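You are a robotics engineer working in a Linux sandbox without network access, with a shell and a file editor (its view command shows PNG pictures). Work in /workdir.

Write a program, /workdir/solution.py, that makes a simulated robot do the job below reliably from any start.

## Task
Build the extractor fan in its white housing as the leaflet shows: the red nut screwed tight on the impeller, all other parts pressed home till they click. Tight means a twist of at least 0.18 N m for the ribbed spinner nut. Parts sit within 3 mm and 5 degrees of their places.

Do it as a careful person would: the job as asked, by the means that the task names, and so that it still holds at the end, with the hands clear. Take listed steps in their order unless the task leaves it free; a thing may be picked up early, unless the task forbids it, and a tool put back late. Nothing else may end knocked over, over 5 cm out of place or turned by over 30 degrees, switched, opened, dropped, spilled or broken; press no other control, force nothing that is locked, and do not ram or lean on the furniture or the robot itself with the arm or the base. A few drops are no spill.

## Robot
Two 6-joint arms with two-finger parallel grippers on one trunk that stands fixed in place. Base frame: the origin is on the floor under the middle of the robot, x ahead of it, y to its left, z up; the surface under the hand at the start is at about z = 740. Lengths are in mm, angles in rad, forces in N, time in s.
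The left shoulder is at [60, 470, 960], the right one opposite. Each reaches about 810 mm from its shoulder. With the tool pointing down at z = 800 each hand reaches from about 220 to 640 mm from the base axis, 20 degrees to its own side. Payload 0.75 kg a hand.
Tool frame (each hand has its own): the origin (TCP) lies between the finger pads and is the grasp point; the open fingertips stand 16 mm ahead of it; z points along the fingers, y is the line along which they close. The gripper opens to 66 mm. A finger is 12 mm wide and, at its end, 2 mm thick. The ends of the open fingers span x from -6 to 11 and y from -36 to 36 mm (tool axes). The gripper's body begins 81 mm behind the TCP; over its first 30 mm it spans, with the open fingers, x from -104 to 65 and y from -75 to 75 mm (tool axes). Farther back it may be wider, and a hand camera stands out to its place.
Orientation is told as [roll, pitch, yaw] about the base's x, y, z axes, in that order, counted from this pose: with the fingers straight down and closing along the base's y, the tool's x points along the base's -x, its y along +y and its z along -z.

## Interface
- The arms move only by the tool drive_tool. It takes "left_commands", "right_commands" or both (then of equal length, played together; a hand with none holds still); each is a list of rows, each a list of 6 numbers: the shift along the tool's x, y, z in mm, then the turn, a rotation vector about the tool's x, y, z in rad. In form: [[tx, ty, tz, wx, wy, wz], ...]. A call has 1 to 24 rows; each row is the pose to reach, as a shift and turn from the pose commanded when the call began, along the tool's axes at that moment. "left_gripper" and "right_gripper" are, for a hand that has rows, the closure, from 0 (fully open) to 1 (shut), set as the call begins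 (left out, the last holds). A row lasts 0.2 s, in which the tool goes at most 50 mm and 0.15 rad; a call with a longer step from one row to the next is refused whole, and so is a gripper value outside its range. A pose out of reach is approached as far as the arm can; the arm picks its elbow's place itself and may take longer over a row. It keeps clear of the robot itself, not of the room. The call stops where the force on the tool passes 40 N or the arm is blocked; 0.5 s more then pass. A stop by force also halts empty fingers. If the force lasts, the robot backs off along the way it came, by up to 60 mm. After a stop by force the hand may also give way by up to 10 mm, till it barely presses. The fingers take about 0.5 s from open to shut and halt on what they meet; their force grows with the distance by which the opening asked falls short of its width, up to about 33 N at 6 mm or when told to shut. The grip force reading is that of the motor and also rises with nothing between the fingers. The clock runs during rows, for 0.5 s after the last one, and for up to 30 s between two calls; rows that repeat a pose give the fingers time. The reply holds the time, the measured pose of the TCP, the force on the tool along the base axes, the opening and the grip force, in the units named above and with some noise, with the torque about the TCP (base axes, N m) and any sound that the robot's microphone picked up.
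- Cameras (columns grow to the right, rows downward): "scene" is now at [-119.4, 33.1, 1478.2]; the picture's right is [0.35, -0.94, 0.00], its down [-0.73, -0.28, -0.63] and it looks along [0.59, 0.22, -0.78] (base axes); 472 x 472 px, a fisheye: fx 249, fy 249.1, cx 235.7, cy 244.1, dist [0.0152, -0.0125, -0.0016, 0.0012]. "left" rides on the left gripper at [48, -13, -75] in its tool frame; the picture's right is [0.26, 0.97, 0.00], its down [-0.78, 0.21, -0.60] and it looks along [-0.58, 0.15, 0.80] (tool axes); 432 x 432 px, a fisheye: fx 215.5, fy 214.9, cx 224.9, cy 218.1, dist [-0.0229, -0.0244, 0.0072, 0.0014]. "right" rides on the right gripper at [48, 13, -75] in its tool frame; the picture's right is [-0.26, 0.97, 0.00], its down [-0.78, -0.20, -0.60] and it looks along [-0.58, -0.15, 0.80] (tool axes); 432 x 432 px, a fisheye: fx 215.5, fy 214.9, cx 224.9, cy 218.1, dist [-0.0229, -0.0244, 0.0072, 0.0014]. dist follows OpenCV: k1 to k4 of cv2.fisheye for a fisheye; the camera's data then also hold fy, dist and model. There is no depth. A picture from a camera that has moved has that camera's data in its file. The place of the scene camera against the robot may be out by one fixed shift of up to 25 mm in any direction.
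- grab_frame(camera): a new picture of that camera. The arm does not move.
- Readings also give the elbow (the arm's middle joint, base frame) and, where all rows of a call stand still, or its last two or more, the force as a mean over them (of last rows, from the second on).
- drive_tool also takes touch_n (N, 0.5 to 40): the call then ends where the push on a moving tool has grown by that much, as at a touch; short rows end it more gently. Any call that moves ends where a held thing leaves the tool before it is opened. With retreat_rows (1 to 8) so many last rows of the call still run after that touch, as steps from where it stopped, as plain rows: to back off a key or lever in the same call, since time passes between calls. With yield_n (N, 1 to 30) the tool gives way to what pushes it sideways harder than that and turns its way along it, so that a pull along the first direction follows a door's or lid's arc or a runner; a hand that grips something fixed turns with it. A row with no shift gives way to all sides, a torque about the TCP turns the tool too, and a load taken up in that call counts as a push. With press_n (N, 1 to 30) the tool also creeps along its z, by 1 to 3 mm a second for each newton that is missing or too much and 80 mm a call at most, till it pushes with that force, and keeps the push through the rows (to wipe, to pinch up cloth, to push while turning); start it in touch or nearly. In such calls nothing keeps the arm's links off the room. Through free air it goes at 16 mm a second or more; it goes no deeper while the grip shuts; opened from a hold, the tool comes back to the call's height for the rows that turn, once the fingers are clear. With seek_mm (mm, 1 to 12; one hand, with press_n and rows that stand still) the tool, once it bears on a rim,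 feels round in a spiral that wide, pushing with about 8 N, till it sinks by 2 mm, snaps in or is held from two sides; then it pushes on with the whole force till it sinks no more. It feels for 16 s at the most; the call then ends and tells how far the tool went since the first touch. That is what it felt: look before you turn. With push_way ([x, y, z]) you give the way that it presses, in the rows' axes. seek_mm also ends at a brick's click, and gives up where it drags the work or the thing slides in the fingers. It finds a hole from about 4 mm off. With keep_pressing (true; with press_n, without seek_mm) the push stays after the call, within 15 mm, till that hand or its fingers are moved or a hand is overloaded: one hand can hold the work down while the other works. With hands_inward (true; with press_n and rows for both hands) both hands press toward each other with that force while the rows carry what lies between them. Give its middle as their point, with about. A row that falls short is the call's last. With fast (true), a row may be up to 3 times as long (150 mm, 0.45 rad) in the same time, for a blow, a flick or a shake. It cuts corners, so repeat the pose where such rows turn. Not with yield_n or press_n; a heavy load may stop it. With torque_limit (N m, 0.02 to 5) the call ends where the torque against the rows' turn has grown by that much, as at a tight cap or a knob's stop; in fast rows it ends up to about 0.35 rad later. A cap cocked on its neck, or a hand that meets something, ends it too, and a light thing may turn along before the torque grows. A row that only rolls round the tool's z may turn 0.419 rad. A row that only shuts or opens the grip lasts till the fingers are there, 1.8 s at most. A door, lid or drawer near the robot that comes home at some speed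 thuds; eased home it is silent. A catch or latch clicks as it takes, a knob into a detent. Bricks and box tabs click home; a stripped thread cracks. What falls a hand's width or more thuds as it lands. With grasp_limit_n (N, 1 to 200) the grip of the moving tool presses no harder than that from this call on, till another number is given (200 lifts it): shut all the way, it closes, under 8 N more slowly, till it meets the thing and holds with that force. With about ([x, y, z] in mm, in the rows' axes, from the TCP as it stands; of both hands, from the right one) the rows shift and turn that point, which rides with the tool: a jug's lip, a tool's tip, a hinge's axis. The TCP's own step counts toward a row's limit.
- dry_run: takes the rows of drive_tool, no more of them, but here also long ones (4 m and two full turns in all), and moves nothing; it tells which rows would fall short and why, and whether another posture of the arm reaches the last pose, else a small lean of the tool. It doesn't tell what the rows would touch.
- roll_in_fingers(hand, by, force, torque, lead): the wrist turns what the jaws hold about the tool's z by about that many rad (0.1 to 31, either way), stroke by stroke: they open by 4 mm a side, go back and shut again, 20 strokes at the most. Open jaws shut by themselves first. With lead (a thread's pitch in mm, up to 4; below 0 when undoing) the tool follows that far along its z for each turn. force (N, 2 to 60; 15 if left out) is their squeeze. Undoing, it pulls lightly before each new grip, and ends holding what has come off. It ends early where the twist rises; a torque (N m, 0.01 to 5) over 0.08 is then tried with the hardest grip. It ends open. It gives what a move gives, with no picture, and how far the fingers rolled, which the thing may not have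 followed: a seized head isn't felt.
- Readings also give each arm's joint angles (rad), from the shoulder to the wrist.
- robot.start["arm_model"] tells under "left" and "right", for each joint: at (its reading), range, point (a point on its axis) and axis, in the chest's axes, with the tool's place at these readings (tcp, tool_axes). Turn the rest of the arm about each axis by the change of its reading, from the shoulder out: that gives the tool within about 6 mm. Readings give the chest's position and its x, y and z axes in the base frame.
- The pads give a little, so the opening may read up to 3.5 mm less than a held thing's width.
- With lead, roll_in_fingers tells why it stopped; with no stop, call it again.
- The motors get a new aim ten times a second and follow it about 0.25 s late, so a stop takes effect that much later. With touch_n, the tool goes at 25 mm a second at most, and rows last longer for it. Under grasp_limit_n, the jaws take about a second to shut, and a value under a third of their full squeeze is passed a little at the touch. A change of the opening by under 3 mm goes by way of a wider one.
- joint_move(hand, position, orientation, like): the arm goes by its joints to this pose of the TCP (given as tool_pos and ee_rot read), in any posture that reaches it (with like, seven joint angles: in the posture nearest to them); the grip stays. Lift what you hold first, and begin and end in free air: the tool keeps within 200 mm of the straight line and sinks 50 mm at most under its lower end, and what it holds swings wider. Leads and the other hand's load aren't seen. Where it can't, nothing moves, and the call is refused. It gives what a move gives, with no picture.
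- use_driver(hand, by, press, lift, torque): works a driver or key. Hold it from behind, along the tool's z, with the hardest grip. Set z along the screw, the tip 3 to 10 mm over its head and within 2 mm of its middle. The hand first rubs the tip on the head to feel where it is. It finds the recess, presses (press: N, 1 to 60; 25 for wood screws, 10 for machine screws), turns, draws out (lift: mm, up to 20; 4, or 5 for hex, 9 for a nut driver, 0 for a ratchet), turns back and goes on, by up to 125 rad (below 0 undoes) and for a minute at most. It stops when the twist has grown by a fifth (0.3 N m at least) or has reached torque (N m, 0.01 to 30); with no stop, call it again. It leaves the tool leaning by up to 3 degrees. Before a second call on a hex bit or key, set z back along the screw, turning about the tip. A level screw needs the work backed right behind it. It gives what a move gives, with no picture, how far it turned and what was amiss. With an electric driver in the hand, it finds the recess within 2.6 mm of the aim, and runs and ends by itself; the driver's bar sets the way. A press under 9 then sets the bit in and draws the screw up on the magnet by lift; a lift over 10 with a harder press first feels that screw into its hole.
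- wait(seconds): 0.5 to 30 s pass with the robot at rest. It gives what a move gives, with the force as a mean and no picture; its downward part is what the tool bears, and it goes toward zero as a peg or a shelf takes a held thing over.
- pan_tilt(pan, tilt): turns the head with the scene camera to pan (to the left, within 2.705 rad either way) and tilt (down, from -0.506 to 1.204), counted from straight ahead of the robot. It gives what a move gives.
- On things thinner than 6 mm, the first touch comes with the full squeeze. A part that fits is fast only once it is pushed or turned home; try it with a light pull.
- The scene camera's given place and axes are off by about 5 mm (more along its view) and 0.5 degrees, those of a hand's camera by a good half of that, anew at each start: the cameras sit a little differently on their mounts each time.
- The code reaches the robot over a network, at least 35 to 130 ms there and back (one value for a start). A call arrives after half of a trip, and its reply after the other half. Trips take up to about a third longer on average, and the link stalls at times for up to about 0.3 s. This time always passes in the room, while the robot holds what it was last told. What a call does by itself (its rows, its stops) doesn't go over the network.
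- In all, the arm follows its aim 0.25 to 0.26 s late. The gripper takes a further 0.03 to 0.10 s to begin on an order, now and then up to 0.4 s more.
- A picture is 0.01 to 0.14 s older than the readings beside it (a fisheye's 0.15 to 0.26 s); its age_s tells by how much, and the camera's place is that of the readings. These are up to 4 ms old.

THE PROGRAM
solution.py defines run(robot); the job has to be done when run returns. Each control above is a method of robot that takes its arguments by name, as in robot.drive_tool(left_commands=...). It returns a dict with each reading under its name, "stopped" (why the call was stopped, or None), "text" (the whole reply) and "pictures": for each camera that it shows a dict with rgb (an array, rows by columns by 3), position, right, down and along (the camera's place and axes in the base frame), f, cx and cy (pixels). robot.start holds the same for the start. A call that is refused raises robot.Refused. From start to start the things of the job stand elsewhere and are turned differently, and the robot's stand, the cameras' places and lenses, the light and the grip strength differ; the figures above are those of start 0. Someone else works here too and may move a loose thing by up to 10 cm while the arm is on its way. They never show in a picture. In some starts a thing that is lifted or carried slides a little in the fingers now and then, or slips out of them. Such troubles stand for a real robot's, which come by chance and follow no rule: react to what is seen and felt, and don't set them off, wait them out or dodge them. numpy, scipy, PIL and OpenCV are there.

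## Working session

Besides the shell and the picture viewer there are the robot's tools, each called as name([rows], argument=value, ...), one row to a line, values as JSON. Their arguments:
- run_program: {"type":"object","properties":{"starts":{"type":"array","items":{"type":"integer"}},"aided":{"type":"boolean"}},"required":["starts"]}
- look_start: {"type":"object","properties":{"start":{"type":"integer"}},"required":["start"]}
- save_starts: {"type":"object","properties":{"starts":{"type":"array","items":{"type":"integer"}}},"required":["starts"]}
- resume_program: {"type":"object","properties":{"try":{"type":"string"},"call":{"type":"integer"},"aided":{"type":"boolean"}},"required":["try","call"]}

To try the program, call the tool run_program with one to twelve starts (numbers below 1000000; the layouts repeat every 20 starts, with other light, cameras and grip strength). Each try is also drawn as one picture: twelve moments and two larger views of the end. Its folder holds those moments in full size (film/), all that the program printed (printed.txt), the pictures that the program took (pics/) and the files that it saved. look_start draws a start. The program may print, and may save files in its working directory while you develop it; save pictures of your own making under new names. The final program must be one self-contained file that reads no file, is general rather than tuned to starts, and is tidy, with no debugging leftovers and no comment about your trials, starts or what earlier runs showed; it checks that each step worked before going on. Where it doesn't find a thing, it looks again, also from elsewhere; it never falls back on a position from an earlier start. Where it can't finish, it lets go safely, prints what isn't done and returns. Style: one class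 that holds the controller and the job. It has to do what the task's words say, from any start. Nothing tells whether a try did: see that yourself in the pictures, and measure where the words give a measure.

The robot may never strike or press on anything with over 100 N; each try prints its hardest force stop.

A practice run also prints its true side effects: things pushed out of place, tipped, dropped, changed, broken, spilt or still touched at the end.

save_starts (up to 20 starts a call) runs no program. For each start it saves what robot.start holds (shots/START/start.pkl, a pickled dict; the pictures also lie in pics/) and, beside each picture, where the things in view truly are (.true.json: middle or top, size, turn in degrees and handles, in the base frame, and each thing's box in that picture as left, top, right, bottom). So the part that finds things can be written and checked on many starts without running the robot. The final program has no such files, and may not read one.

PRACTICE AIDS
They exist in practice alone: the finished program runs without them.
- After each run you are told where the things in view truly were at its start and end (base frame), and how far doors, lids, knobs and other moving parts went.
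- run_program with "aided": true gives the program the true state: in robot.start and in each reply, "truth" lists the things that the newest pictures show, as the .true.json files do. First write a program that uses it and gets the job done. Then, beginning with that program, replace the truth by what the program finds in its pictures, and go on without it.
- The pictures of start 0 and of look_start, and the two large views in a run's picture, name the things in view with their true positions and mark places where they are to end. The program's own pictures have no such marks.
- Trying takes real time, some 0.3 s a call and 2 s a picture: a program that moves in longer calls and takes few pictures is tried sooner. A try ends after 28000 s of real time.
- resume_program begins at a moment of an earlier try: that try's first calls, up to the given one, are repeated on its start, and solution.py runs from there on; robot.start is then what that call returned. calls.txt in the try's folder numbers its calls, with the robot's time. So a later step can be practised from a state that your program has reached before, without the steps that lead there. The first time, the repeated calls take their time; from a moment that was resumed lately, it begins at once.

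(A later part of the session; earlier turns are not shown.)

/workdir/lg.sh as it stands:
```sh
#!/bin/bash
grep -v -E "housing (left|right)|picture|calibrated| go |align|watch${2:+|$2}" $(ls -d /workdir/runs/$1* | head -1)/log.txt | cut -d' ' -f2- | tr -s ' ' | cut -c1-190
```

```bash
cd /workdir; ./lg.sh 047 "settled|truth|lower" | sed 's/ ff[0-9.]*//' | cut -c1-190 | head -60
```

```text
 c423 !! heard: pop
c426 tq F4.0 lim0.1 pNone t30..13 w22.9>22.9 z2.8>2.8 tw0.05 Mz0.15 F[20. 13. -3.] 0 n-54 m-106 i-61 D52 z814.0
 c435 !! heard: snap
c447 tq F4.0 lim0.1 pNone t10..-8 w22.9>22.9 z0.6>0.9 tw0.24 Mz0.08 F[-4. -7. 5.] 1 n-76 m-106 i-60 D30 z814.0
c456 tq F4.0 lim0.1 pNone t-10..-29 w22.9>22.9 z3.2>3.0 tw0.14 Mz0.24 F[ -9. -13. 6.] 1 n-96 m-106 i-61 D10 z814.0
 c461 !! stopped in row 8 (right hand): the torque grew by the amount asked; the commanded pose is now the measured one
 c462 !! heard: pop
c465 tq F4.0 lim0.1 pNone t30..9 w23.5>22.9 z3.6>4.0 stopped in row 8 (right hand): tw-0.07 Mz-0.15 F[-5. -2. -2.] 0 n-107 m-106 i-61 D-1 z814.0
 c474 !! heard: snap
c487 tq F4.0 lim0.15 pNone t30..-30 w24.4>23.2 z4.8>4.7 tw-0.13 Mz0.31 F[-10. -14. 7.] 1 n-140 m-120 i-77 D-20 z814.0
 c492 !! stopped in row 5 (right hand): the torque grew by the amount asked; the commanded pose is now the measured one
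c496 tq F4.0 lim0.2 pNone t30..18 w23.5>22.9 z2.7>3.1 stopped in row 5 (right hand): tw-0.03 Mz-0.22 F[-6. -3. -2.] 1 n-142 m-122 i-79 D-20 z814.0
 c501 !! stopped in row 6 (right hand): the torque grew by the amount asked; the commanded pose is now the measured one
 c502 !! heard: pop
c505 tq F4.0 lim0.2 pNone t30..17 w23.2>22.9 z4.6>4.7 stopped in row 6 (right hand): tw0.01 Mz-0.24 F[-8. -3. -3.] 0 n-143 m-123 i-80 D-20 z814.0
 c513 !! heard: snap
 c521 !! stopped in row 8 (right hand): the torque grew by the amount asked; the commanded pose is now the measured one
 c522 !! heard: pop
c525 tq F4.0 lim0.25 pNone t30..11 w23.5>22.6 z1.6>1.8 stopped in row 8 (right hand): tw-0.02 Mz-0.19 F[-4. -3. -3.] 0 n-148 m-128 i-85 D-20 z814.0
 c533 !! heard: snap
 c546 !! heard: pop | stopped in row 8 (right hand): the torque grew by the amount asked; the commanded pose is now the measured one
c550 tq F4.0 lim0.25 pNone t30..11 w24.1>22.9 z0.8>0.6 stopped in row 8 (right hand): tw-0.05 Mz-0.10 F[-10. -6. 0.] 0 n-149 m-129 i-86 D-20 z814.0
 c557 !! heard: snap
 c571 !! heard: pop
 c572 !! heard: snap | stopped in row 15 (right hand): the torque grew by the amount asked; the commanded pose is now the measured one
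c576 tq F9.0 lim0.25 pNone t30..-21 w24.4>23.2 z4.3>1.9 stopped in row 15 (right hand) tw0.09 Mz-0.22 F[7. 9. 2.] 1 n-179 m-159 i-116 D-20 z814.0
 c581 !! heard: pop | stopped in row 4 (right hand): the torque grew by the amount asked; the commanded pose is now the measured one
c585 tq F9.0 lim0.3 pNone t30..21 w22.9>22.9 z2.8>4.2 stopped in row 4 (right hand): tw-0.08 Mz-0.11 F[-12. -9. -0.] 0 n180 m-159 i-117 D-21 z815.0
 c592 !! heard: snap
 c600 !! heard: pop | stopped in row 4 (right hand): the torque grew by the amount asked; the commanded pose is now the measured one
c604 tq F14.0 lim0.3 pNone t30..18 w22.9>23.2 z1.0>1.1 stopped in row 4 (right hand): tw-0.13 Mz-0.10 F[-12. -9. 1.] 0 n177 m-160 i-118 D-23 z814.0
 c612 !! heard: snap
 c626 !! heard: pop | stopped in row 2 (right hand): the force on the tool passed its limit at 40 N (the readings are from after the stop); the commanded pose is now the measured one
c630 tq F14.0 lim0.35 pNone t30..30 w23.2>22.9 z2.0>4.7 stopped in row 2 (right hand): tw-0.17 Mz-0.10 F[-17. -11. 0.] 0 n-180 m-157 i-115 D-23 z815.0
 c637 !! heard: snap
c656 tq F2.0 lim0.4 p8 t30..-30 w22.9>20.3 z2.0>-0.8 tw-0.17 Mz0.24 F[ 2. -5. 10.] 1 n172 m-165 i-123 D-23 z814.0
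 c672 !! stopped in row 2 (right hand): the force on the tool passed its limit at 44 N (the readings are from after the stop); the commanded pose is now the measured one
c675 tq F2.0 lim0.4 p14 t30..-30 w24.1>20.3 z0.8>-10.1 tw-0.24 Mz0.31 F[ -5. -12. 19.] 1 n164 m-173 i-136 D-23 z814.0
```

```bash
cd /workdir && ls && wc -l src/*.py dev/hooks.py && cat mk.sh && cat src/g_job.py
```

```text
bak
dev
lg.sh
mk.sh
pics
runs
shots
solution.py
src
st.sh
start0
v
  197 src/a_geometry.py
  275 src/b_vision.py
  212 src/c_models.py
  240 src/d_control.py
  210 src/e_seeing.py
  297 src/f_handling.py
  131 src/g_job.py
   60 src/h_slats.py
   61 src/i_build.py
   51 dev/hooks.py
 1734 total
#!/bin/bash
# mk.sh experiment [run checkpoint]
cd /workdir; cat src/[a-y]_*.py dev/hooks.py dev/$1.py > solution.py
if [ -n "$2" ]; then f=$(ls -d runs/$2* | head -1)/ck_$3.pkl; echo "_RESUME='$(base64 -w0 $f)'" >> solution.py; python3 -c "import pickle;print('$f call',pickle.load(open('$f','rb'))[0])"; else echo "_RESUME=None" >> solution.py; fi
python3 -c "import ast;ast.parse(open('solution.py').read())"

    # ------------------------------------------------------------ the nut

    def nut_grip(self, hand, turn):
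        """The tool pose around the nut on the shaft, `turn` degrees off the arm's own direction."""
        axis = apply(self.places['nut'], [0, 0, 2])
        axes = leaning(bearing(hand, axis) + turn, 46)
        return pose(axes, axis + 4 * unit(axes[:, 2] * [1, 1, 0]) - axes @ TIP)

    def nut_turn(self, hand):
        """By how many degrees the hand is turned off the arm's own direction to the nut."""
        return heading_of(self.tool(hand)) - bearing(hand, self.housing[:3, 3])

    def swing(self, hand, poses, **options):
        """Takes the hand through a row of true poses."""
        path = [self.arms[hand].q]
        for T in poses:
            path.append(self.motor_angles(hand, T, path[-1]))
        return self.follow(hand, path[1:], **options)

    def watch_nut(self, hand):
        """Brings the other hand to where it sees the nut and is out of the way of the strokes."""
        self.watch(OTHER[hand], self.places['nut'][:3, 3],
                   [shift(z=z) @ self.nut_grip(hand, turn) for turn in (-36, -18, 0, 32) for z in (0, 25)])

    def surround_nut(self, hand, turn):
        """Brings the open jaws to both sides of the nut on the shaft. Tells whether they are there."""
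        goal = self.nut_grip(hand, turn)
        if norm(apply(self.tool(hand), TIP) - apply(goal, TIP)) > 14 or self.arms[hand].width < 30:
            self.go(hand, shift(z=25) @ goal, 40)
            self.move(hand, goal, 8)
        else:
            self.swing(hand, [self.nut_grip(hand, angle) for angle in steps(self.nut_turn(hand), turn, 8.5)])
        return self.settle(hand, goal, 2., 2., .04, tries=5)

    def turn_nut(self, hand, firm):
        """Grips the nut, turns it on as far as the arm reaches and lets go. Tells whether it was held throughout.

        The hand bears down meanwhile, for a slight pull to the side is enough to unseat the motor.
        """
        arm = self.arms[hand]
        self.bear(hand, 1., width=0, grasp_limit_n=7.5)
        held = abs((self.tool(hand) - self.nut_grip(hand, 0)) @ np.r_[TIP, 1])[2] < 3.2
        if held and firm:
            self.bear(hand, 4.)
            self.set_jaws(hand, 0, 2, grasp_limit_n=200)
        start, axis = self.tool(hand), self.housing[:3, 3]
        self.note('gripped', arm.width, apply(start, TIP) - self.places['nut'][:3, 3])
        if held:
            arc = [turned(start, rot_z(np.radians(angle)), axis) for angle in steps(0, -32 - self.nut_turn(hand), 5.5)]
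            self.swing(hand, arc, **(dict(force=4., torque_limit=.4) if firm else dict(force=2.)))
        held = held and arm.width > 21
        self.note('stroke', firm, held, arm.width, apply(self.tool(hand), TIP) - self.places['nut'][:3, 3], self.catches)
        self.set_jaws(hand, 35, 1)
        if arm.unsure:
            self.reset_aim(hand)
        return held

    def stroke(self, hand, firm=False):
        """One stroke, after pressing the motor home again if need be. Tells whether it acted on a fast motor."""
        self.press_home('nut')
        return self.surround_nut(hand, -3 if firm else 32) and self.turn_nut(hand, firm) and self.catches > 0

    def start_nut(self, hand, seat):
        """Stands the held nut on the shaft, with a grip so light that it finds its own way, and starts the thread."""
        self.set_jaws(hand, 0, 3, grasp_limit_n=1.5)
        self.measure_held(hand)
        self.approach(hand, seat, 13, .5)
        for _ in range(2):
            self.lower(hand, seat, 6.5, 0, step=1.5)
        self.arms[hand].part, self.places['nut'] = None, shift(z=7.5) @ seat
        self.watch_nut(hand)
        self.turn_nut(hand, firm=False)

    def nut_height(self, hand):
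        """Measures how far the nut on the shaft still stands off the impeller."""
        seat, last = self.housing @ shift(*JOBS['nut'].seat), self.places['nut']
        for _ in range(2):
            found = self.measure('nut', last, HANDS, [1.5, 1.5, 3, .02, .02, 0], [shift(z=-3) @ last])
            if found is not None and norm((found - seat)[:2, 3]) < 3.5:
                self.places['nut'] = shift(z=max((found - seat)[2, 3], 0)) @ seat
                return (found - seat)[2, 3]
            self.lift(hand, 20)
        self.seated.remove('nut')
        raise Setback('the nut is not on the shaft')

    def impeller_turn(self, hand):
        """By how many degrees the impeller has turned clockwise since it was last measured."""
        last, period = self.places['impeller'], MODELS['impeller'].period
        found = self.measure('impeller', last, [hand], [1, 1, 1, .01, .01, .3], [last @ T for T in turns(6, period)[1:]])
        if found is None:
            return 0.
        self.places['impeller'] = pose(rot_z(yaw_of(found)), last[:3, 3])
        return np.degrees(wrap(yaw_of(last) - yaw_of(found) - .25, period) + .25)

    def drag_impeller(self, hand, degrees, strokes, firm):
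        """Turns the nut on till it has taken the impeller along by so much. Tells whether it has."""
        self.impeller_turn(hand)
        for _ in range(strokes):
            acted = self.stroke(hand, firm)
            degrees -= self.impeller_turn(hand) * acted
            self.note('drag', firm, degrees, _nut(self))
            if degrees < 0 or self.cracked:
                return not self.cracked
        return False

    def tighten_nut(self, hand):
        """Runs the nut down the shaft with light strokes, then pulls it tight with firm ones.

        It is tight when it goes on taking the impeller round with it: the clamped motor then slips in its catch,
        which takes well over the twist that is asked for.
        """
        if self.setbacks:
            self.watch_nut(hand)
            self.surround_nut(hand, 0)
        before, height = np.inf, self.nut_height(hand)
        while height > 1.3:
            if height > before - .15:
                raise Setback('the nut does not run down the shaft')
            strokes = int(np.clip((height - .7) / .17, 4, 10))
            for _ in range(strokes):
                self.stroke(hand)
                self.places['nut'] = shift(z=-.16) @ self.places['nut']
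            before, height = height, self.nut_height(hand)
        self.note('checkpoint', 'nutdown')
        self.places['nut'] = self.housing @ shift(*JOBS['nut'].seat)
        self.drag_impeller(hand, 15, int(max(height, 0) / .17) + 5, firm=False)
        tight = self.drag_impeller(hand, 80, 18, firm=True) and self.nut_height(hand) < 1.3
        self.lift(hand, 35)
        if not tight:
            raise Setback('the nut is not tight')
```

```bash
cd /workdir && cat src/d_control.py src/f_handling.py
```

```text
class Setback(Exception):
    """A step went wrong in a way that a fresh attempt may mend."""


class FanBuilder:
    """Calibrates and drives the two soft arms, finds the parts and puts the fan together."""

    def __init__(self, robot):
        self.robot = robot
        self.catches = 0
        self.setbacks = 0
        self.cracked = False
        self.stop = ''
        self.arms = {hand: Record(offset=np.zeros(6), mount=MOUNT[hand], trim=np.zeros((2, 6)), q=None, aim=None,
                                  part=None, held=None, gripped=0., unsure=True, surveys=0) for hand in HANDS}
        self.housing = shift(575, 0, TABLE + PLATE)
        self.sightings = []
        self.places = {}
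        self.stock = (0, 1, 2, 3, 4)
        self.seated = []
        self.done = []
        self.take_reading(robot.start)
        for arm in self.arms.values():
            arm.aim = arm.q.copy()

    # ------------------------------------------------------------ readings and true poses

    def call(self, control, **arguments):
        """Uses one of the robot's controls, and notes where the arms are and how many catches were heard to take."""
        reply = getattr(self.robot, control)(**arguments)
        for line in reply['text'].splitlines():
            if line.startswith('heard'):
                self.catches += len(re.findall('snap|click', line)) - line.count('pop')
                self.cracked |= 'crack' in line
        if control != 'grab_frame':
            self.take_reading(reply)
        return reply

    def take_reading(self, reply):
        self.reply = reply
        for hand, arm in self.arms.items():
            axes = Rotation.from_euler('xyz', reply[hand + '_ee_rot']).as_matrix() @ DOWN
            coarse = np.delete(reply[hand + '_joint angles'], 2) * [-SIDE[hand], 1, 1, -SIDE[hand], 1, -SIDE[hand]]
            arm.q = solve(hand, pose(axes, reply[hand + '_tool_pos']), coarse)
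            arm.width = reply[hand + '_grip_width']

    def true_angles(self, hand, q, offset=None):
        return q + (self.arms[hand].offset if offset is None else offset) + SAG * weight_torque(hand, q)

    def tool(self, hand):
        """Where the tool truly is."""
        return forward(hand, self.true_angles(hand, self.arms[hand].q))

    def motor_angles(self, hand, T, near=None):
        """The readings at which the tool truly has pose T, or comes nearest to it with the elbow still bent."""
        true = solve(hand, T, near)
        q = true - self.arms[hand].offset - SAG * weight_torque(hand, true)
        return q if q[2] > .41 else solve(hand, forward(hand, q), q, spare=3.5)

    def reachable(self, hand, T, bend=.25, elbow=.45):
        """Whether a pose lies well within the joints' ranges, with elbow and wrist far enough from straight."""
        q, spare = self.motor_angles(hand, T), np.array([.07, .015, .07, .07, .07, .07])
        return bool((q > LOWEST + spare).all() and (q < HIGHEST - spare).all()
                    and q[2] > elbow and q[4] > bend and abs(q[3]) < 2.4)

    def obstacles(self, ignore=()):
        """The convex bodies on the table, each with its pose."""
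        found = [(MODELS[name].hull, T) for name, T in self.places.items() if name not in ignore]
        if 'housing' not in ignore:
            found += [(body, self.housing) for body in [HOUSING.hull] + HOUSING.posts + HOUSING.bodies]
        return found

    def hand_bodies(self, hand):
        tool = self.tool(hand)
        return [(body, tool) for body in finger_bodies(self.arms[hand].width) + HAND_BODIES]

    def hand_and_load(self, hand):
        arm = self.arms[hand]
        return self.hand_bodies(hand) + ([(MODELS[arm.part].hull, self.tool(hand) @ arm.held)] if arm.part else [])

    def room(self, T, width, obstacles):
        """How far a hand at pose T stays from the table and from the obstacles."""
        return clearance(apply(T, hand_skin(round(width))), obstacles)

    # ------------------------------------------------------------ moving

    def send(self, hand, aims, width=None, **options):
        """Plays a list of joint aims, one a row, splitting steps that are too long. Tells whether all were played."""
        arm = self.arms[hand]
        path, waiting = [arm.aim], [np.clip(aim, LOWEST, HIGHEST) for aim in aims[::-1]]
        while waiting:
            step = to_twist(inverse(forward(hand, path[-1])) @ forward(hand, waiting[-1]))
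            if norm(step[:3]) > 47 or norm(step[3:]) > .14:
                waiting.append((path[-1] + waiting[-1]) / 2)
            else:
                path.append(waiting.pop())
        if width is not None:
            options[hand + '_gripper'] = float(np.clip(1 - width / OPENING, 0, 1))
        for first in range(1, len(path), 24):
            back, part = inverse(forward(hand, arm.aim)), path[first:first + 24]
            options[hand + '_commands'] = [to_twist(back @ forward(hand, aim)).tolist() for aim in part]
            stopped = self.stop = self.call('drive_tool', **options)['stopped'] or ''
            arm.aim = arm.q + slack(hand, arm.q)[0] if stopped else part[-1]
            arm.unsure |= bool(stopped)
            if arm.part and width is None and arm.width < arm.gripped / 2:
                name, arm.part = arm.part, None
                self.places[name] = pose(None, [*(self.tool(hand) @ arm.held)[:2, 3], TABLE])
                raise Setback(f'the {name} slipped out of the fingers')
            if stopped:
                return False
        return True

    def reset_aim(self, hand):
        """Gives the present aim again in absolute terms, since rows only ever add to it."""
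        arm = self.arms[hand]
        T = forward(hand, arm.aim)
        with suppress(self.robot.Refused):
            self.call('joint_move', hand=hand, position=T[:3, 3].tolist(),
                      orientation=Rotation.from_matrix(T[:3, :3] @ DOWN).as_euler('xyz').tolist())
            arm.unsure = False

    def follow(self, hand, path, width=None, force=None, rest=1, **options):
        """Takes the joints along a path, leading each by what its friction needs.

        With `force` the hand also bears down by so many N on what it touches.
        """
        arm = self.arms[hand]
        start, last, aims = arm.q, arm.q, []
        for q in path:
            way = np.sign(q - last) * (abs(q - last) > 2e-4)
            middle, half = slack(hand, q)
            aims.append(q + middle + arm.trim[0] + way * (half + arm.trim[1]))
            if force:
                aims[-1] -= 1e-3 * force * jacobian(hand, q)[2] / STIFFNESS
            last = np.where(way != 0, q, last)
        done = self.send(hand, aims + aims[-1:] * rest, width, **options)
        if done and force is None:
            miss = np.clip(last - arm.q, -.01, .01) * abs(way) + .003 * way * (abs(arm.q - start) < 3e-4)
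            arm.trim = np.clip(arm.trim + .12 * miss * [np.ones(6), way], -.012, .012)
        return done

    def move(self, hand, goal, speed=20., **options):
        """Straight to a true pose, at `speed` mm a row."""
        start, q = self.tool(hand), self.arms[hand].q
        gap = to_twist(inverse(start) @ goal)
        rows = int(max(norm(gap[:3]) / speed, norm(gap[3:]) / (speed * .004))) + 1
        path = []
        for k in range(rows):
            q = self.motor_angles(hand, between(start, goal, (k + 1) / rows), q)
            path.append(q)
        return self.follow(hand, path, **options)

    def correction(self, hand, goal, point, within):
        """How far `point` (tool frame) is from where the goal has it, and a change of few joints that mends it."""
        now = self.tool(hand)
        miss = np.r_[apply(goal, point) - apply(now, point), to_twist(goal @ inverse(now))[3:]] / within
        slope = jacobian(hand, self.arms[hand].q)
        slope[:3] += np.cross(slope[3:].T, now[:3, :3] @ point).T
        slope /= within[:, None]
        free = np.ones(6, bool)
        for _ in range(6):
            change = np.zeros(6)
            change[free] = np.linalg.solve(slope[:, free].T @ slope[:, free] + 300 * np.eye(free.sum()),
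                                           slope[:, free].T @ miss)
            effect = np.where(free, abs(change) * norm(slope.T), np.inf)
            if effect.min() > .5 or free.sum() == 1:
                break
            free[effect.argmin()] = False
        return miss, change * free

    def settle(self, hand, goal, across=.6, along=1.5, turn=.012, point=TIP, tries=8):
        """Creeps till `point` (tool frame) is where the goal has it, within so much across and along the vertical."""
        within = np.array([across, across, along, turn, turn, turn])
        for left in range(tries, -1, -1):
            miss, change = self.correction(hand, goal, point, within)
            if abs(miss).max() < 1 or not left or not self.follow(hand, [self.arms[hand].q + change]):
                break
        self.note('settled', hand, tries - left, miss * within * [1, 1, 1, 57, 57, 57])
        return abs(miss).max() < 1

    def way(self, hand, start, goal, speed):
        """A path by the joints between two true poses, never lower than the straight way."""
        first, last = self.motor_angles(hand, start, self.arms[hand].q), self.motor_angles(hand, goal)
        gap = to_twist(inverse(start) @ goal)
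        rows = int(max(norm(gap[:3]) / speed, max(norm(gap[3:]), abs(last - first).max()) / (speed * .0035))) + 1
        path = []
        for part in np.linspace(0, 1, rows + 1):
            q = first + (last - first) * part
            T = forward(hand, self.true_angles(hand, q))
            sunk = start[2, 3] + (goal[2, 3] - start[2, 3]) * part - T[2, 3]
            path.append(self.motor_angles(hand, shift(z=sunk) @ T, q) if sunk > .5 else q)
        return path

    def go(self, hand, goal, width=None, speed=35., first=True):
        """Up, across and down to a true pose, as low as keeps the hand and its load clear of everything.

        A hand that goes `first` has the other one, if that is empty, make way.
        """
        arm, other, start = self.arms[hand], OTHER[hand], self.tool(hand)
        points = hand_skin(round(max(arm.width, width or 0)))
        if arm.part:
            points = np.r_[points, apply(arm.held, skin([MODELS[arm.part].hull]))]
        first = first and not self.arms[other].part
        obstacles = self.obstacles() + ([] if first else self.hand_and_load(other))
        options = []
        for level in max(start[2, 3], goal[2, 3]) + np.r_[-abs((goal - start)[2, 3]):160:15]:
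            ends = [shift(z=max(level - T[2, 3], 0)) @ T for T in (start, goal)]
            path = [forward(hand, self.true_angles(hand, q)) for q in self.way(hand, *ends, 25.)]
            options.append((min(clearance(apply(T, points), obstacles) for T in path), ends, path))
            if options[-1][0] > (19 if arm.part else 14):
                break
        room, ends, path = max(options, key=lambda option: option[0] - .02 * option[1][0][2, 3])
        if first and any(distance(body, at, apply(T, points)) < 16 for body, at in self.hand_bodies(other)
                         for T in path + [goal, shift(z=-20) @ goal]):
            self.rest(other)
        self.note('go', hand, room, ends[1][2, 3] - goal[2, 3], goal)
        free = ends[0][2, 3] == start[2, 3] or self.move(hand, ends[0], rest=0)
        free = free and self.follow(hand, self.way(hand, self.tool(hand), ends[1], speed), width)
        if free and arm.unsure:
            self.reset_aim(hand)
        if not (free and (ends[1][2, 3] == goal[2, 3] or self.move(hand, goal))):
            raise Setback(f'the {hand} arm was stopped on its way')

    def lift(self, hand, height, speed=20.):
        return self.move(hand, shift(z=height) @ self.tool(hand), speed)

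    def rest(self, hand):
        """Takes a hand out of the way, to its own side."""
        goal = pose(leaning(-20 * SIDE[hand], 10), [400, 330 * SIDE[hand], 980])
        if norm((goal - self.tool(hand))[:3, 3]) > 20:
            self.go(hand, goal, None if self.arms[hand].part else OPENING, first=False)

    def set_jaws(self, hand, width, rows=3, **options):
        return self.send(hand, [self.arms[hand].aim] * rows, width, **options)

    def bear(self, hand, force=0., **options):
        """Stays in place and bears down with `force`; with none, all load is off the hand."""
        return self.follow(hand, [self.arms[hand].q], force=force, **options)


    # ------------------------------------------------------------ picking up and putting down

    def plan_grip(self, hand, name, fitting):
        """The best grip on a part where it stands, and with `fitting` one that serves at its seat too; or None."""
        job, place = JOBS[name], self.places[name]
        obstacles, toward = self.obstacles([name]), bearing(hand, place[:3, 3])
        square = MODELS[name].period == np.pi
        sides, leans = [(0, job.across)], job.leans
        if not fitting:
            leans += tuple(lean for lean in (35, 50, 28, 56, 20, 62) if lean not in leans)
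            sides += [(90, np.ptp(MODELS[name].hull.corners[:, 0]))] * (name in ('timer', 'switch'))
        if square:
            headings = [(toward + wrap(np.degrees(yaw_of(place)) + side - toward, 180) + turn, side, across, abs(turn))
                        for side, across in sides for turn in range(-27, 28, 3) if abs(turn) < 7 or not fitting]
        else:
            headings = [(toward + turn, 0, job.across, abs(turn) / 25) for turn in range(-90, 91, 10)]
        options = []
        for (heading, side, across, cost), (rank, lean), spare in product(headings, enumerate(leans), (34, 18)):
            facing = pose(rot_z(np.radians(heading)), place[:3, 3])
            goal = pose(leaning(heading, lean), apply(facing, job.corner) - leaning(heading, lean) @ TIP)
            if self.reachable(hand, goal):
                grip = Record(goal=goal, across=across, width=min(across + spare, OPENING),
                              held=inverse(goal) @ (facing @ pose(rot_z(np.radians(side))) if square else place))
                room = self.room(goal, grip.width, obstacles)
                if room > 0:
                    options.append((cost + side / 4 + rank - spare / 10 - 4 * min(room, 9), grip))
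        return next((grip for _, grip in sorted(options, key=lambda option: option[0])
                     if not fitting or self.seat_for(hand, name, grip.held) is not None), None)

    def pose_for(self, hand, name, held, place, ignore=()):
        """A held part's pose at a place, turned so that the arm reaches it best and has room there; or None."""
        heading = heading_of(pose(held[:3, :3].T))
        askew = heading * (MODELS[name].period == np.pi)
        for turn in sorted(range(72, -73, -12), key=lambda option: abs(wrap(option - askew, 180))):
            T = pose(rot_z(np.radians(bearing(hand, place) + turn - heading)), place)
            if self.suits(hand, name, T @ inverse(held), ignore):
                return T

    def suits(self, hand, name, tool, ignore=()):
        """Whether the hand reaches this pose easily and can let go of the part there."""
        obstacles = self.obstacles([name, 'motor', 'impeller', *ignore])
        return (self.reachable(hand, tool, bend=.3) and self.reachable(hand, shift(z=30) @ tool)
                and self.room(tool, min(JOBS[name].across + JOBS[name].play, OPENING), obstacles) > 1)

    def seat_for(self, hand, name, held):
        """A held part's pose in the fan, or None if the hand can't put it there with this grip."""
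        seat = self.housing @ shift(*JOBS[name].seat)
        if MODELS[name].period != np.pi:
            return self.pose_for(hand, name, held, seat[:3, 3], ['housing'] * (JOBS[name].seat[2] < 0))
        if self.suits(hand, name, seat @ inverse(held)):
            return seat

    def close_in(self, hand, name, goal, width, heights):
        """Takes the hand down by stages to a grip on a loose thing, with an eye on that.

        Gives the grip as corrected on the way, or None if the thing is not where it was thought to be.
        """
        planned, pictures = self.places[name], []
        self.go(hand, shift(z=heights[0]) @ goal, OPENING)
        for height in heights[1:]:
            pictures.append(self.look(hand))
            found = self.refine(pictures, name, self.places[name], (8, 5, 3, 2, 1.5)[len(pictures) > 1:]).pose
            newest = self.refine(pictures[-1:], name, found)
            self.note('near', name, newest.share, newest.count, norm((newest.pose - found)[:3, 3]), found)
            if not convincing(name, newest) or norm((newest.pose - found)[:3, 3]) > 4:
                self.lift(hand, 70 - height)
                return self.locate(name)
            self.places[name] = found
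            change = found @ inverse(planned) if MODELS[name].period == np.pi else shift(*(found - planned)[:3, 3])
            if norm((change @ goal - goal)[:3, 3]) > 12 or abs(yaw_of(change)) > .1:
                self.lift(hand, 70 - height)
                return None
            if height:
                self.move(hand, shift(z=height) @ change @ goal, width=width)
        self.settle(hand, change @ goal, across=1., along=1., turn=.017)
        return change @ goal

    def pick(self, name, hand, fitting):
        """Grips a part where it stands. Tells whether it is in the fingers."""
        arm, grip = self.arms[hand], self.plan_grip(hand, name, fitting)
        goal = self.close_in(hand, name, grip.goal, grip.width, (70, 30, 6, 0))
        if goal is None:
            return False
        self.bear(hand, width=grip.across + 10, rest=0)
        self.set_jaws(hand, 0, 3, grasp_limit_n=200)
        self.note('gripped', name, arm.width)
        if not -5 < arm.width - grip.across < (1 if fitting else 14):
            self.set_jaws(hand, grip.width)
            self.lift(hand, 60)
            self.locate(name)
            return False
        place = self.places.pop(name)
        arm.part, arm.gripped = name, arm.width
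        arm.held = inverse(self.tool(hand)) @ (goal @ grip.held if MODELS[name].period == np.pi else place)
        arm.held[1, 3] = grip.held[1, 3]
        return True

    def taker(self, name):
        """The hand that can take a part where it stands, and whether with a grip that serves at its seat; or None."""
        hand = JOBS[name].hand
        return next(((helper, fitting) for helper, fitting in ((hand, True), (hand, False), (OTHER[hand], False))
                     if name in self.places and self.plan_grip(helper, name, fitting)), None)

    def make_room(self, name):
        """Sets aside a loose part that keeps the hands from this one."""
        for other in [part for part in JOBS if part in self.places and part not in self.seated + [name]]:
            place = self.places.pop(other)
            helps = self.taker(name)
            self.places[other] = place
            taker = helps and self.taker(other)
            if taker and self.pick(other, *taker):
                return self.put_down(taker[0])

    def fetch(self, name):
        """Takes a part in the hand that fits it, by way of a handier place if need be. Gives its seat."""
        arm = self.arms[JOBS[name].hand]
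        for _ in range(8):
            seat = self.seat_for(JOBS[name].hand, name, arm.held) if arm.part == name else None
            if seat is not None:
                return seat
            for hand in HANDS:
                if self.arms[hand].part:
                    self.put_down(hand)
            if not self.taker(name):
                self.locate(name)
            taker = self.taker(name)
            if not taker:
                self.make_room(name)
            elif self.pick(name, *taker) and not taker[1]:
                self.put_down(taker[0])
        raise Setback(f'the {name} could not be picked up')

    def release(self, hand):
        """Lets go of the held part where it is, and lifts the hand off it.

        A tipped slat is wedged in its slots and would pry the cover up if the hand's weight came off it first.
        """
        arm = self.arms[hand]
        if arm.part not in SLATS:
            self.bear(hand)
        name, arm.part = arm.part, None
        self.places[name] = self.tool(hand) @ arm.held
        self.set_jaws(hand, min(arm.gripped + JOBS[name].play, OPENING))
        self.lift(hand, 35)

    def put_down(self, hand):
        """Stands the held part on a free spot that both hands reach."""
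        arm = self.arms[hand]
        size = norm(MODELS[arm.part].hull.corners[:, :2]).max()
        spots = grid((350, 380, 410), np.array([0, 40, -40, 80, -80, 140, 280]) * SIDE[hand], TABLE)
        places = (self.pose_for(hand, arm.part, arm.held, spot) for spot in spots
                  if min(distance(body, T, spot[None] + [0, 0, 10]) for body, T in self.obstacles()) > size + 40)
        place = next((place for place in places if place is not None), None)
        if place is None:
            raise Setback(f'there is no room to put the {arm.part} down')
        self.go(hand, shift(z=25) @ place @ inverse(arm.held), speed=25)
        self.approach(hand, place, 5, within=2.)
        self.lower(hand, place, -4, 2., step=2.)
        name = arm.part
        self.release(hand)
        self.places[name] = place

    # ------------------------------------------------------------ putting in

    def offset(self, hand, seat):
        """How far the held part is shifted and turned from its seat."""
        return to_twist(inverse(seat) @ self.tool(hand) @ self.arms[hand].held)

    def step_to(self, hand, part, force=None):
        """One short move that takes the held part to a pose, bearing down with `force` if that is given."""
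        arm = self.arms[hand]
        return self.follow(hand, [self.motor_angles(hand, part @ inverse(arm.held), arm.q)], force=force)

    def approach(self, hand, seat, height, within=.7, turn=.012):
        """Brings the held part down, or up, to `height` above its seat, and lines it up there."""
        arm = self.arms[hand]
        if self.offset(hand, seat)[2] > height + 9:
            self.move(hand, shift(z=height + 6) @ seat @ inverse(arm.held), speed=10)
        self.step_to(hand, shift(z=height + .4 * max(self.offset(hand, seat)[2] - height, 0)) @ seat)
        return self.settle(hand, shift(z=height) @ seat @ inverse(arm.held), within, turn=turn, point=arm.held[:3, 3])

    def lower(self, hand, seat, until, limit, force=0., step=3.):
        """Lowers the held part toward its seat till it is at height `until`, snaps in, or bears `limit` N."""
        height, catches = self.offset(hand, seat)[2], self.catches
        for _ in range(40):
            if height < until or self.catches > catches:
                break
            moved = self.step_to(hand, shift(z=height - (step if force < 6 else 1)) @ seat, force)
            before, height = height, self.offset(hand, seat)[2]
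            self.note('lower', force, self.offset(hand, seat) * [1, 1, 1, 57, 57, 57], self.arms[hand].width)
            if not moved:
                break
            if before - height < .3 * step:
                if force >= limit:
                    break
                force = min(force + max(2.5, force / 4), limit)
            elif before - height > .8 * step:
                force = max(force - 2.5, 0)
        return height

    def swung(self, hand, T, way):
        """Pose T after the arm's waist has swung it so many mm to the left."""
        return turned(T, rot_z(way / norm((T[:3, 3] - SHOULDER[hand])[:2])), SHOULDER[hand])

    def sweep(self, hand, seat, start, until):
        """Draws the held part, bearing lightly, from `start` mm beside its seat across it, till it sinks or has passed.

        Only the waist turns for this: it is the softest joint, so the part stays where its seat catches it.
        """
        catches, aside = self.catches, self.swung(hand, seat, np.sign(start))[:3, 3] - seat[:3, 3]
        for way in np.sign(start) * np.arange(0, -22, -3):
            place = (self.tool(hand) @ self.arms[hand].held - seat)[:3, 3]
            self.note('sweep', way, place)
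            if place[2] < until or place @ aside < -3 or self.catches > catches:
                break
            self.step_to(hand, shift(z=place[2] - 2) @ self.swung(hand, seat, way), 2.5)

    def present(self, hand, seat):
        """Holds the part over its seat, where both cameras measure it."""
        arm = self.arms[hand]
        height = JOBS[arm.part].hover
        hover = shift(z=height) @ seat @ inverse(arm.held)
        self.go(hand, hover, speed=25)
        self.watch(OTHER[hand], apply(seat, [0, 0, height]), [shift(z=z) @ hover for z in (-height, 0, 20, 40)])
        self.settle(hand, hover, across=2, along=3, turn=.03, tries=3)
        if not self.measure_held(hand):
            raise Setback(f'the {arm.part} was not seen in the fingers')

    def insert(self, hand, seat):
        """Feels the held part past the rim of its seat and pushes it on: a slat most of the way, others right home."""
        name = self.arms[hand].part
        job, outward = JOBS[name], unit((seat[:3, 3] - SHOULDER[hand]) * [1, 1, 0])
        entered = job.rim - 5
        tries = ((0, 0), (0, 2), (1.3, 2), (-1.3, 2), (0, -2), (2.4, 2), (-2.4, 2))
        for out, aside in tries[name in SLATS:]:
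            aim, catches = shift(*out * outward) @ seat, self.catches
            self.approach(hand, self.swung(hand, aim, aside), job.rim + 3)
            self.lower(hand, self.swung(hand, aim, aside), entered, 2.5, step=2.5)
            if aside and self.catches <= catches:
                self.sweep(hand, aim, aside, entered)
            if self.catches <= catches:
                self.lower(hand, aim, entered, min(job.limit, 8), 2.5)
            if self.catches <= catches and self.offset(hand, seat)[2] < job.rim - 1:
                self.lower(hand, aim, 4 if name in SLATS else -6, job.limit, 2.5)
            if self.offset(hand, seat)[2] < entered + (3 if self.catches > catches else 1):
                if name not in SLATS or self.slat_entered(hand, seat):
                    return
        self.lift(hand, job.hover - self.offset(hand, seat)[2], 6)
        raise Setback(f'the {name} did not go into its seat')

    def press(self, name, limit):
        """Presses straight down on a seated part with the shut fingers till something snaps in.

        A narrow top is pressed with the sloping side of the fingertips, which needs less exact an aim.
        """
        job = JOBS[name]
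        hand, narrow = 'right' if name in SLATS else job.hand, job.across < 10
        point = apply(self.places[name], job.button)
        axes = leaning(bearing(hand, point), 55) if narrow else leaning(bearing(hand, point) + 20 * SIDE[hand], 42)
        point += narrow * (4 * unit(axes[:, 2] * [1, 1, 0]) - [0, 0, 1])
        goal, seat = pose(axes, point - axes @ TIP), pose(None, point)
        self.go(hand, shift(z=22) @ goal, 0)
        self.arms[hand].held = inverse(goal) @ seat
        self.approach(hand, seat, 5, within=1.)
        self.lower(hand, seat, -6, limit)
        self.bear(hand)
        self.lift(hand, 25)

    def press_hub(self, limit):
        """Presses the motor home by the impeller's hub, since a push on the nut does not work its catch."""
        hand, seat = JOBS['nut'].hand, shift(z=-1.5) @ self.housing
        axes = leaning(bearing(hand, seat[:3, 3]), 46)
        goal = pose(axes, seat[:3, 3] - axes @ TIP)
        self.go(hand, shift(z=45) @ goal, 40)
        self.arms[hand].held = inverse(goal) @ seat
        self.approach(hand, seat, 5, within=1.)
        self.bear(hand, 0., width=0, grasp_limit_n=2)
        self.lower(hand, seat, -6, limit, step=2.)
        self.bear(hand, width=40)
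        self.lift(hand, 45)

    def press_home(self, name):
        """Presses a part, and any that may have come loose meanwhile, till all catches have been heard to take."""
        wanted = sum(part not in ('impeller', 'nut') for part in self.seated)
        if 'cover' in self.seated:
            suspects = [name] + ['cover'] * (name != 'cover') + [part for part in SLATS if part in self.done][::-1]
        else:
            suspects = [part for part in self.seated[::-1] if part not in ('impeller', 'nut')]
        for limit, part in product((20., 30.), suspects):
            if self.catches < wanted and part == 'motor' and 'impeller' in self.seated:
                self.press_hub(limit / 2)
            elif self.catches < wanted:
                self.press(part, limit)
        if self.catches < wanted:
            raise Setback(f'the {name} did not click home')
        self.catches = wanted
```

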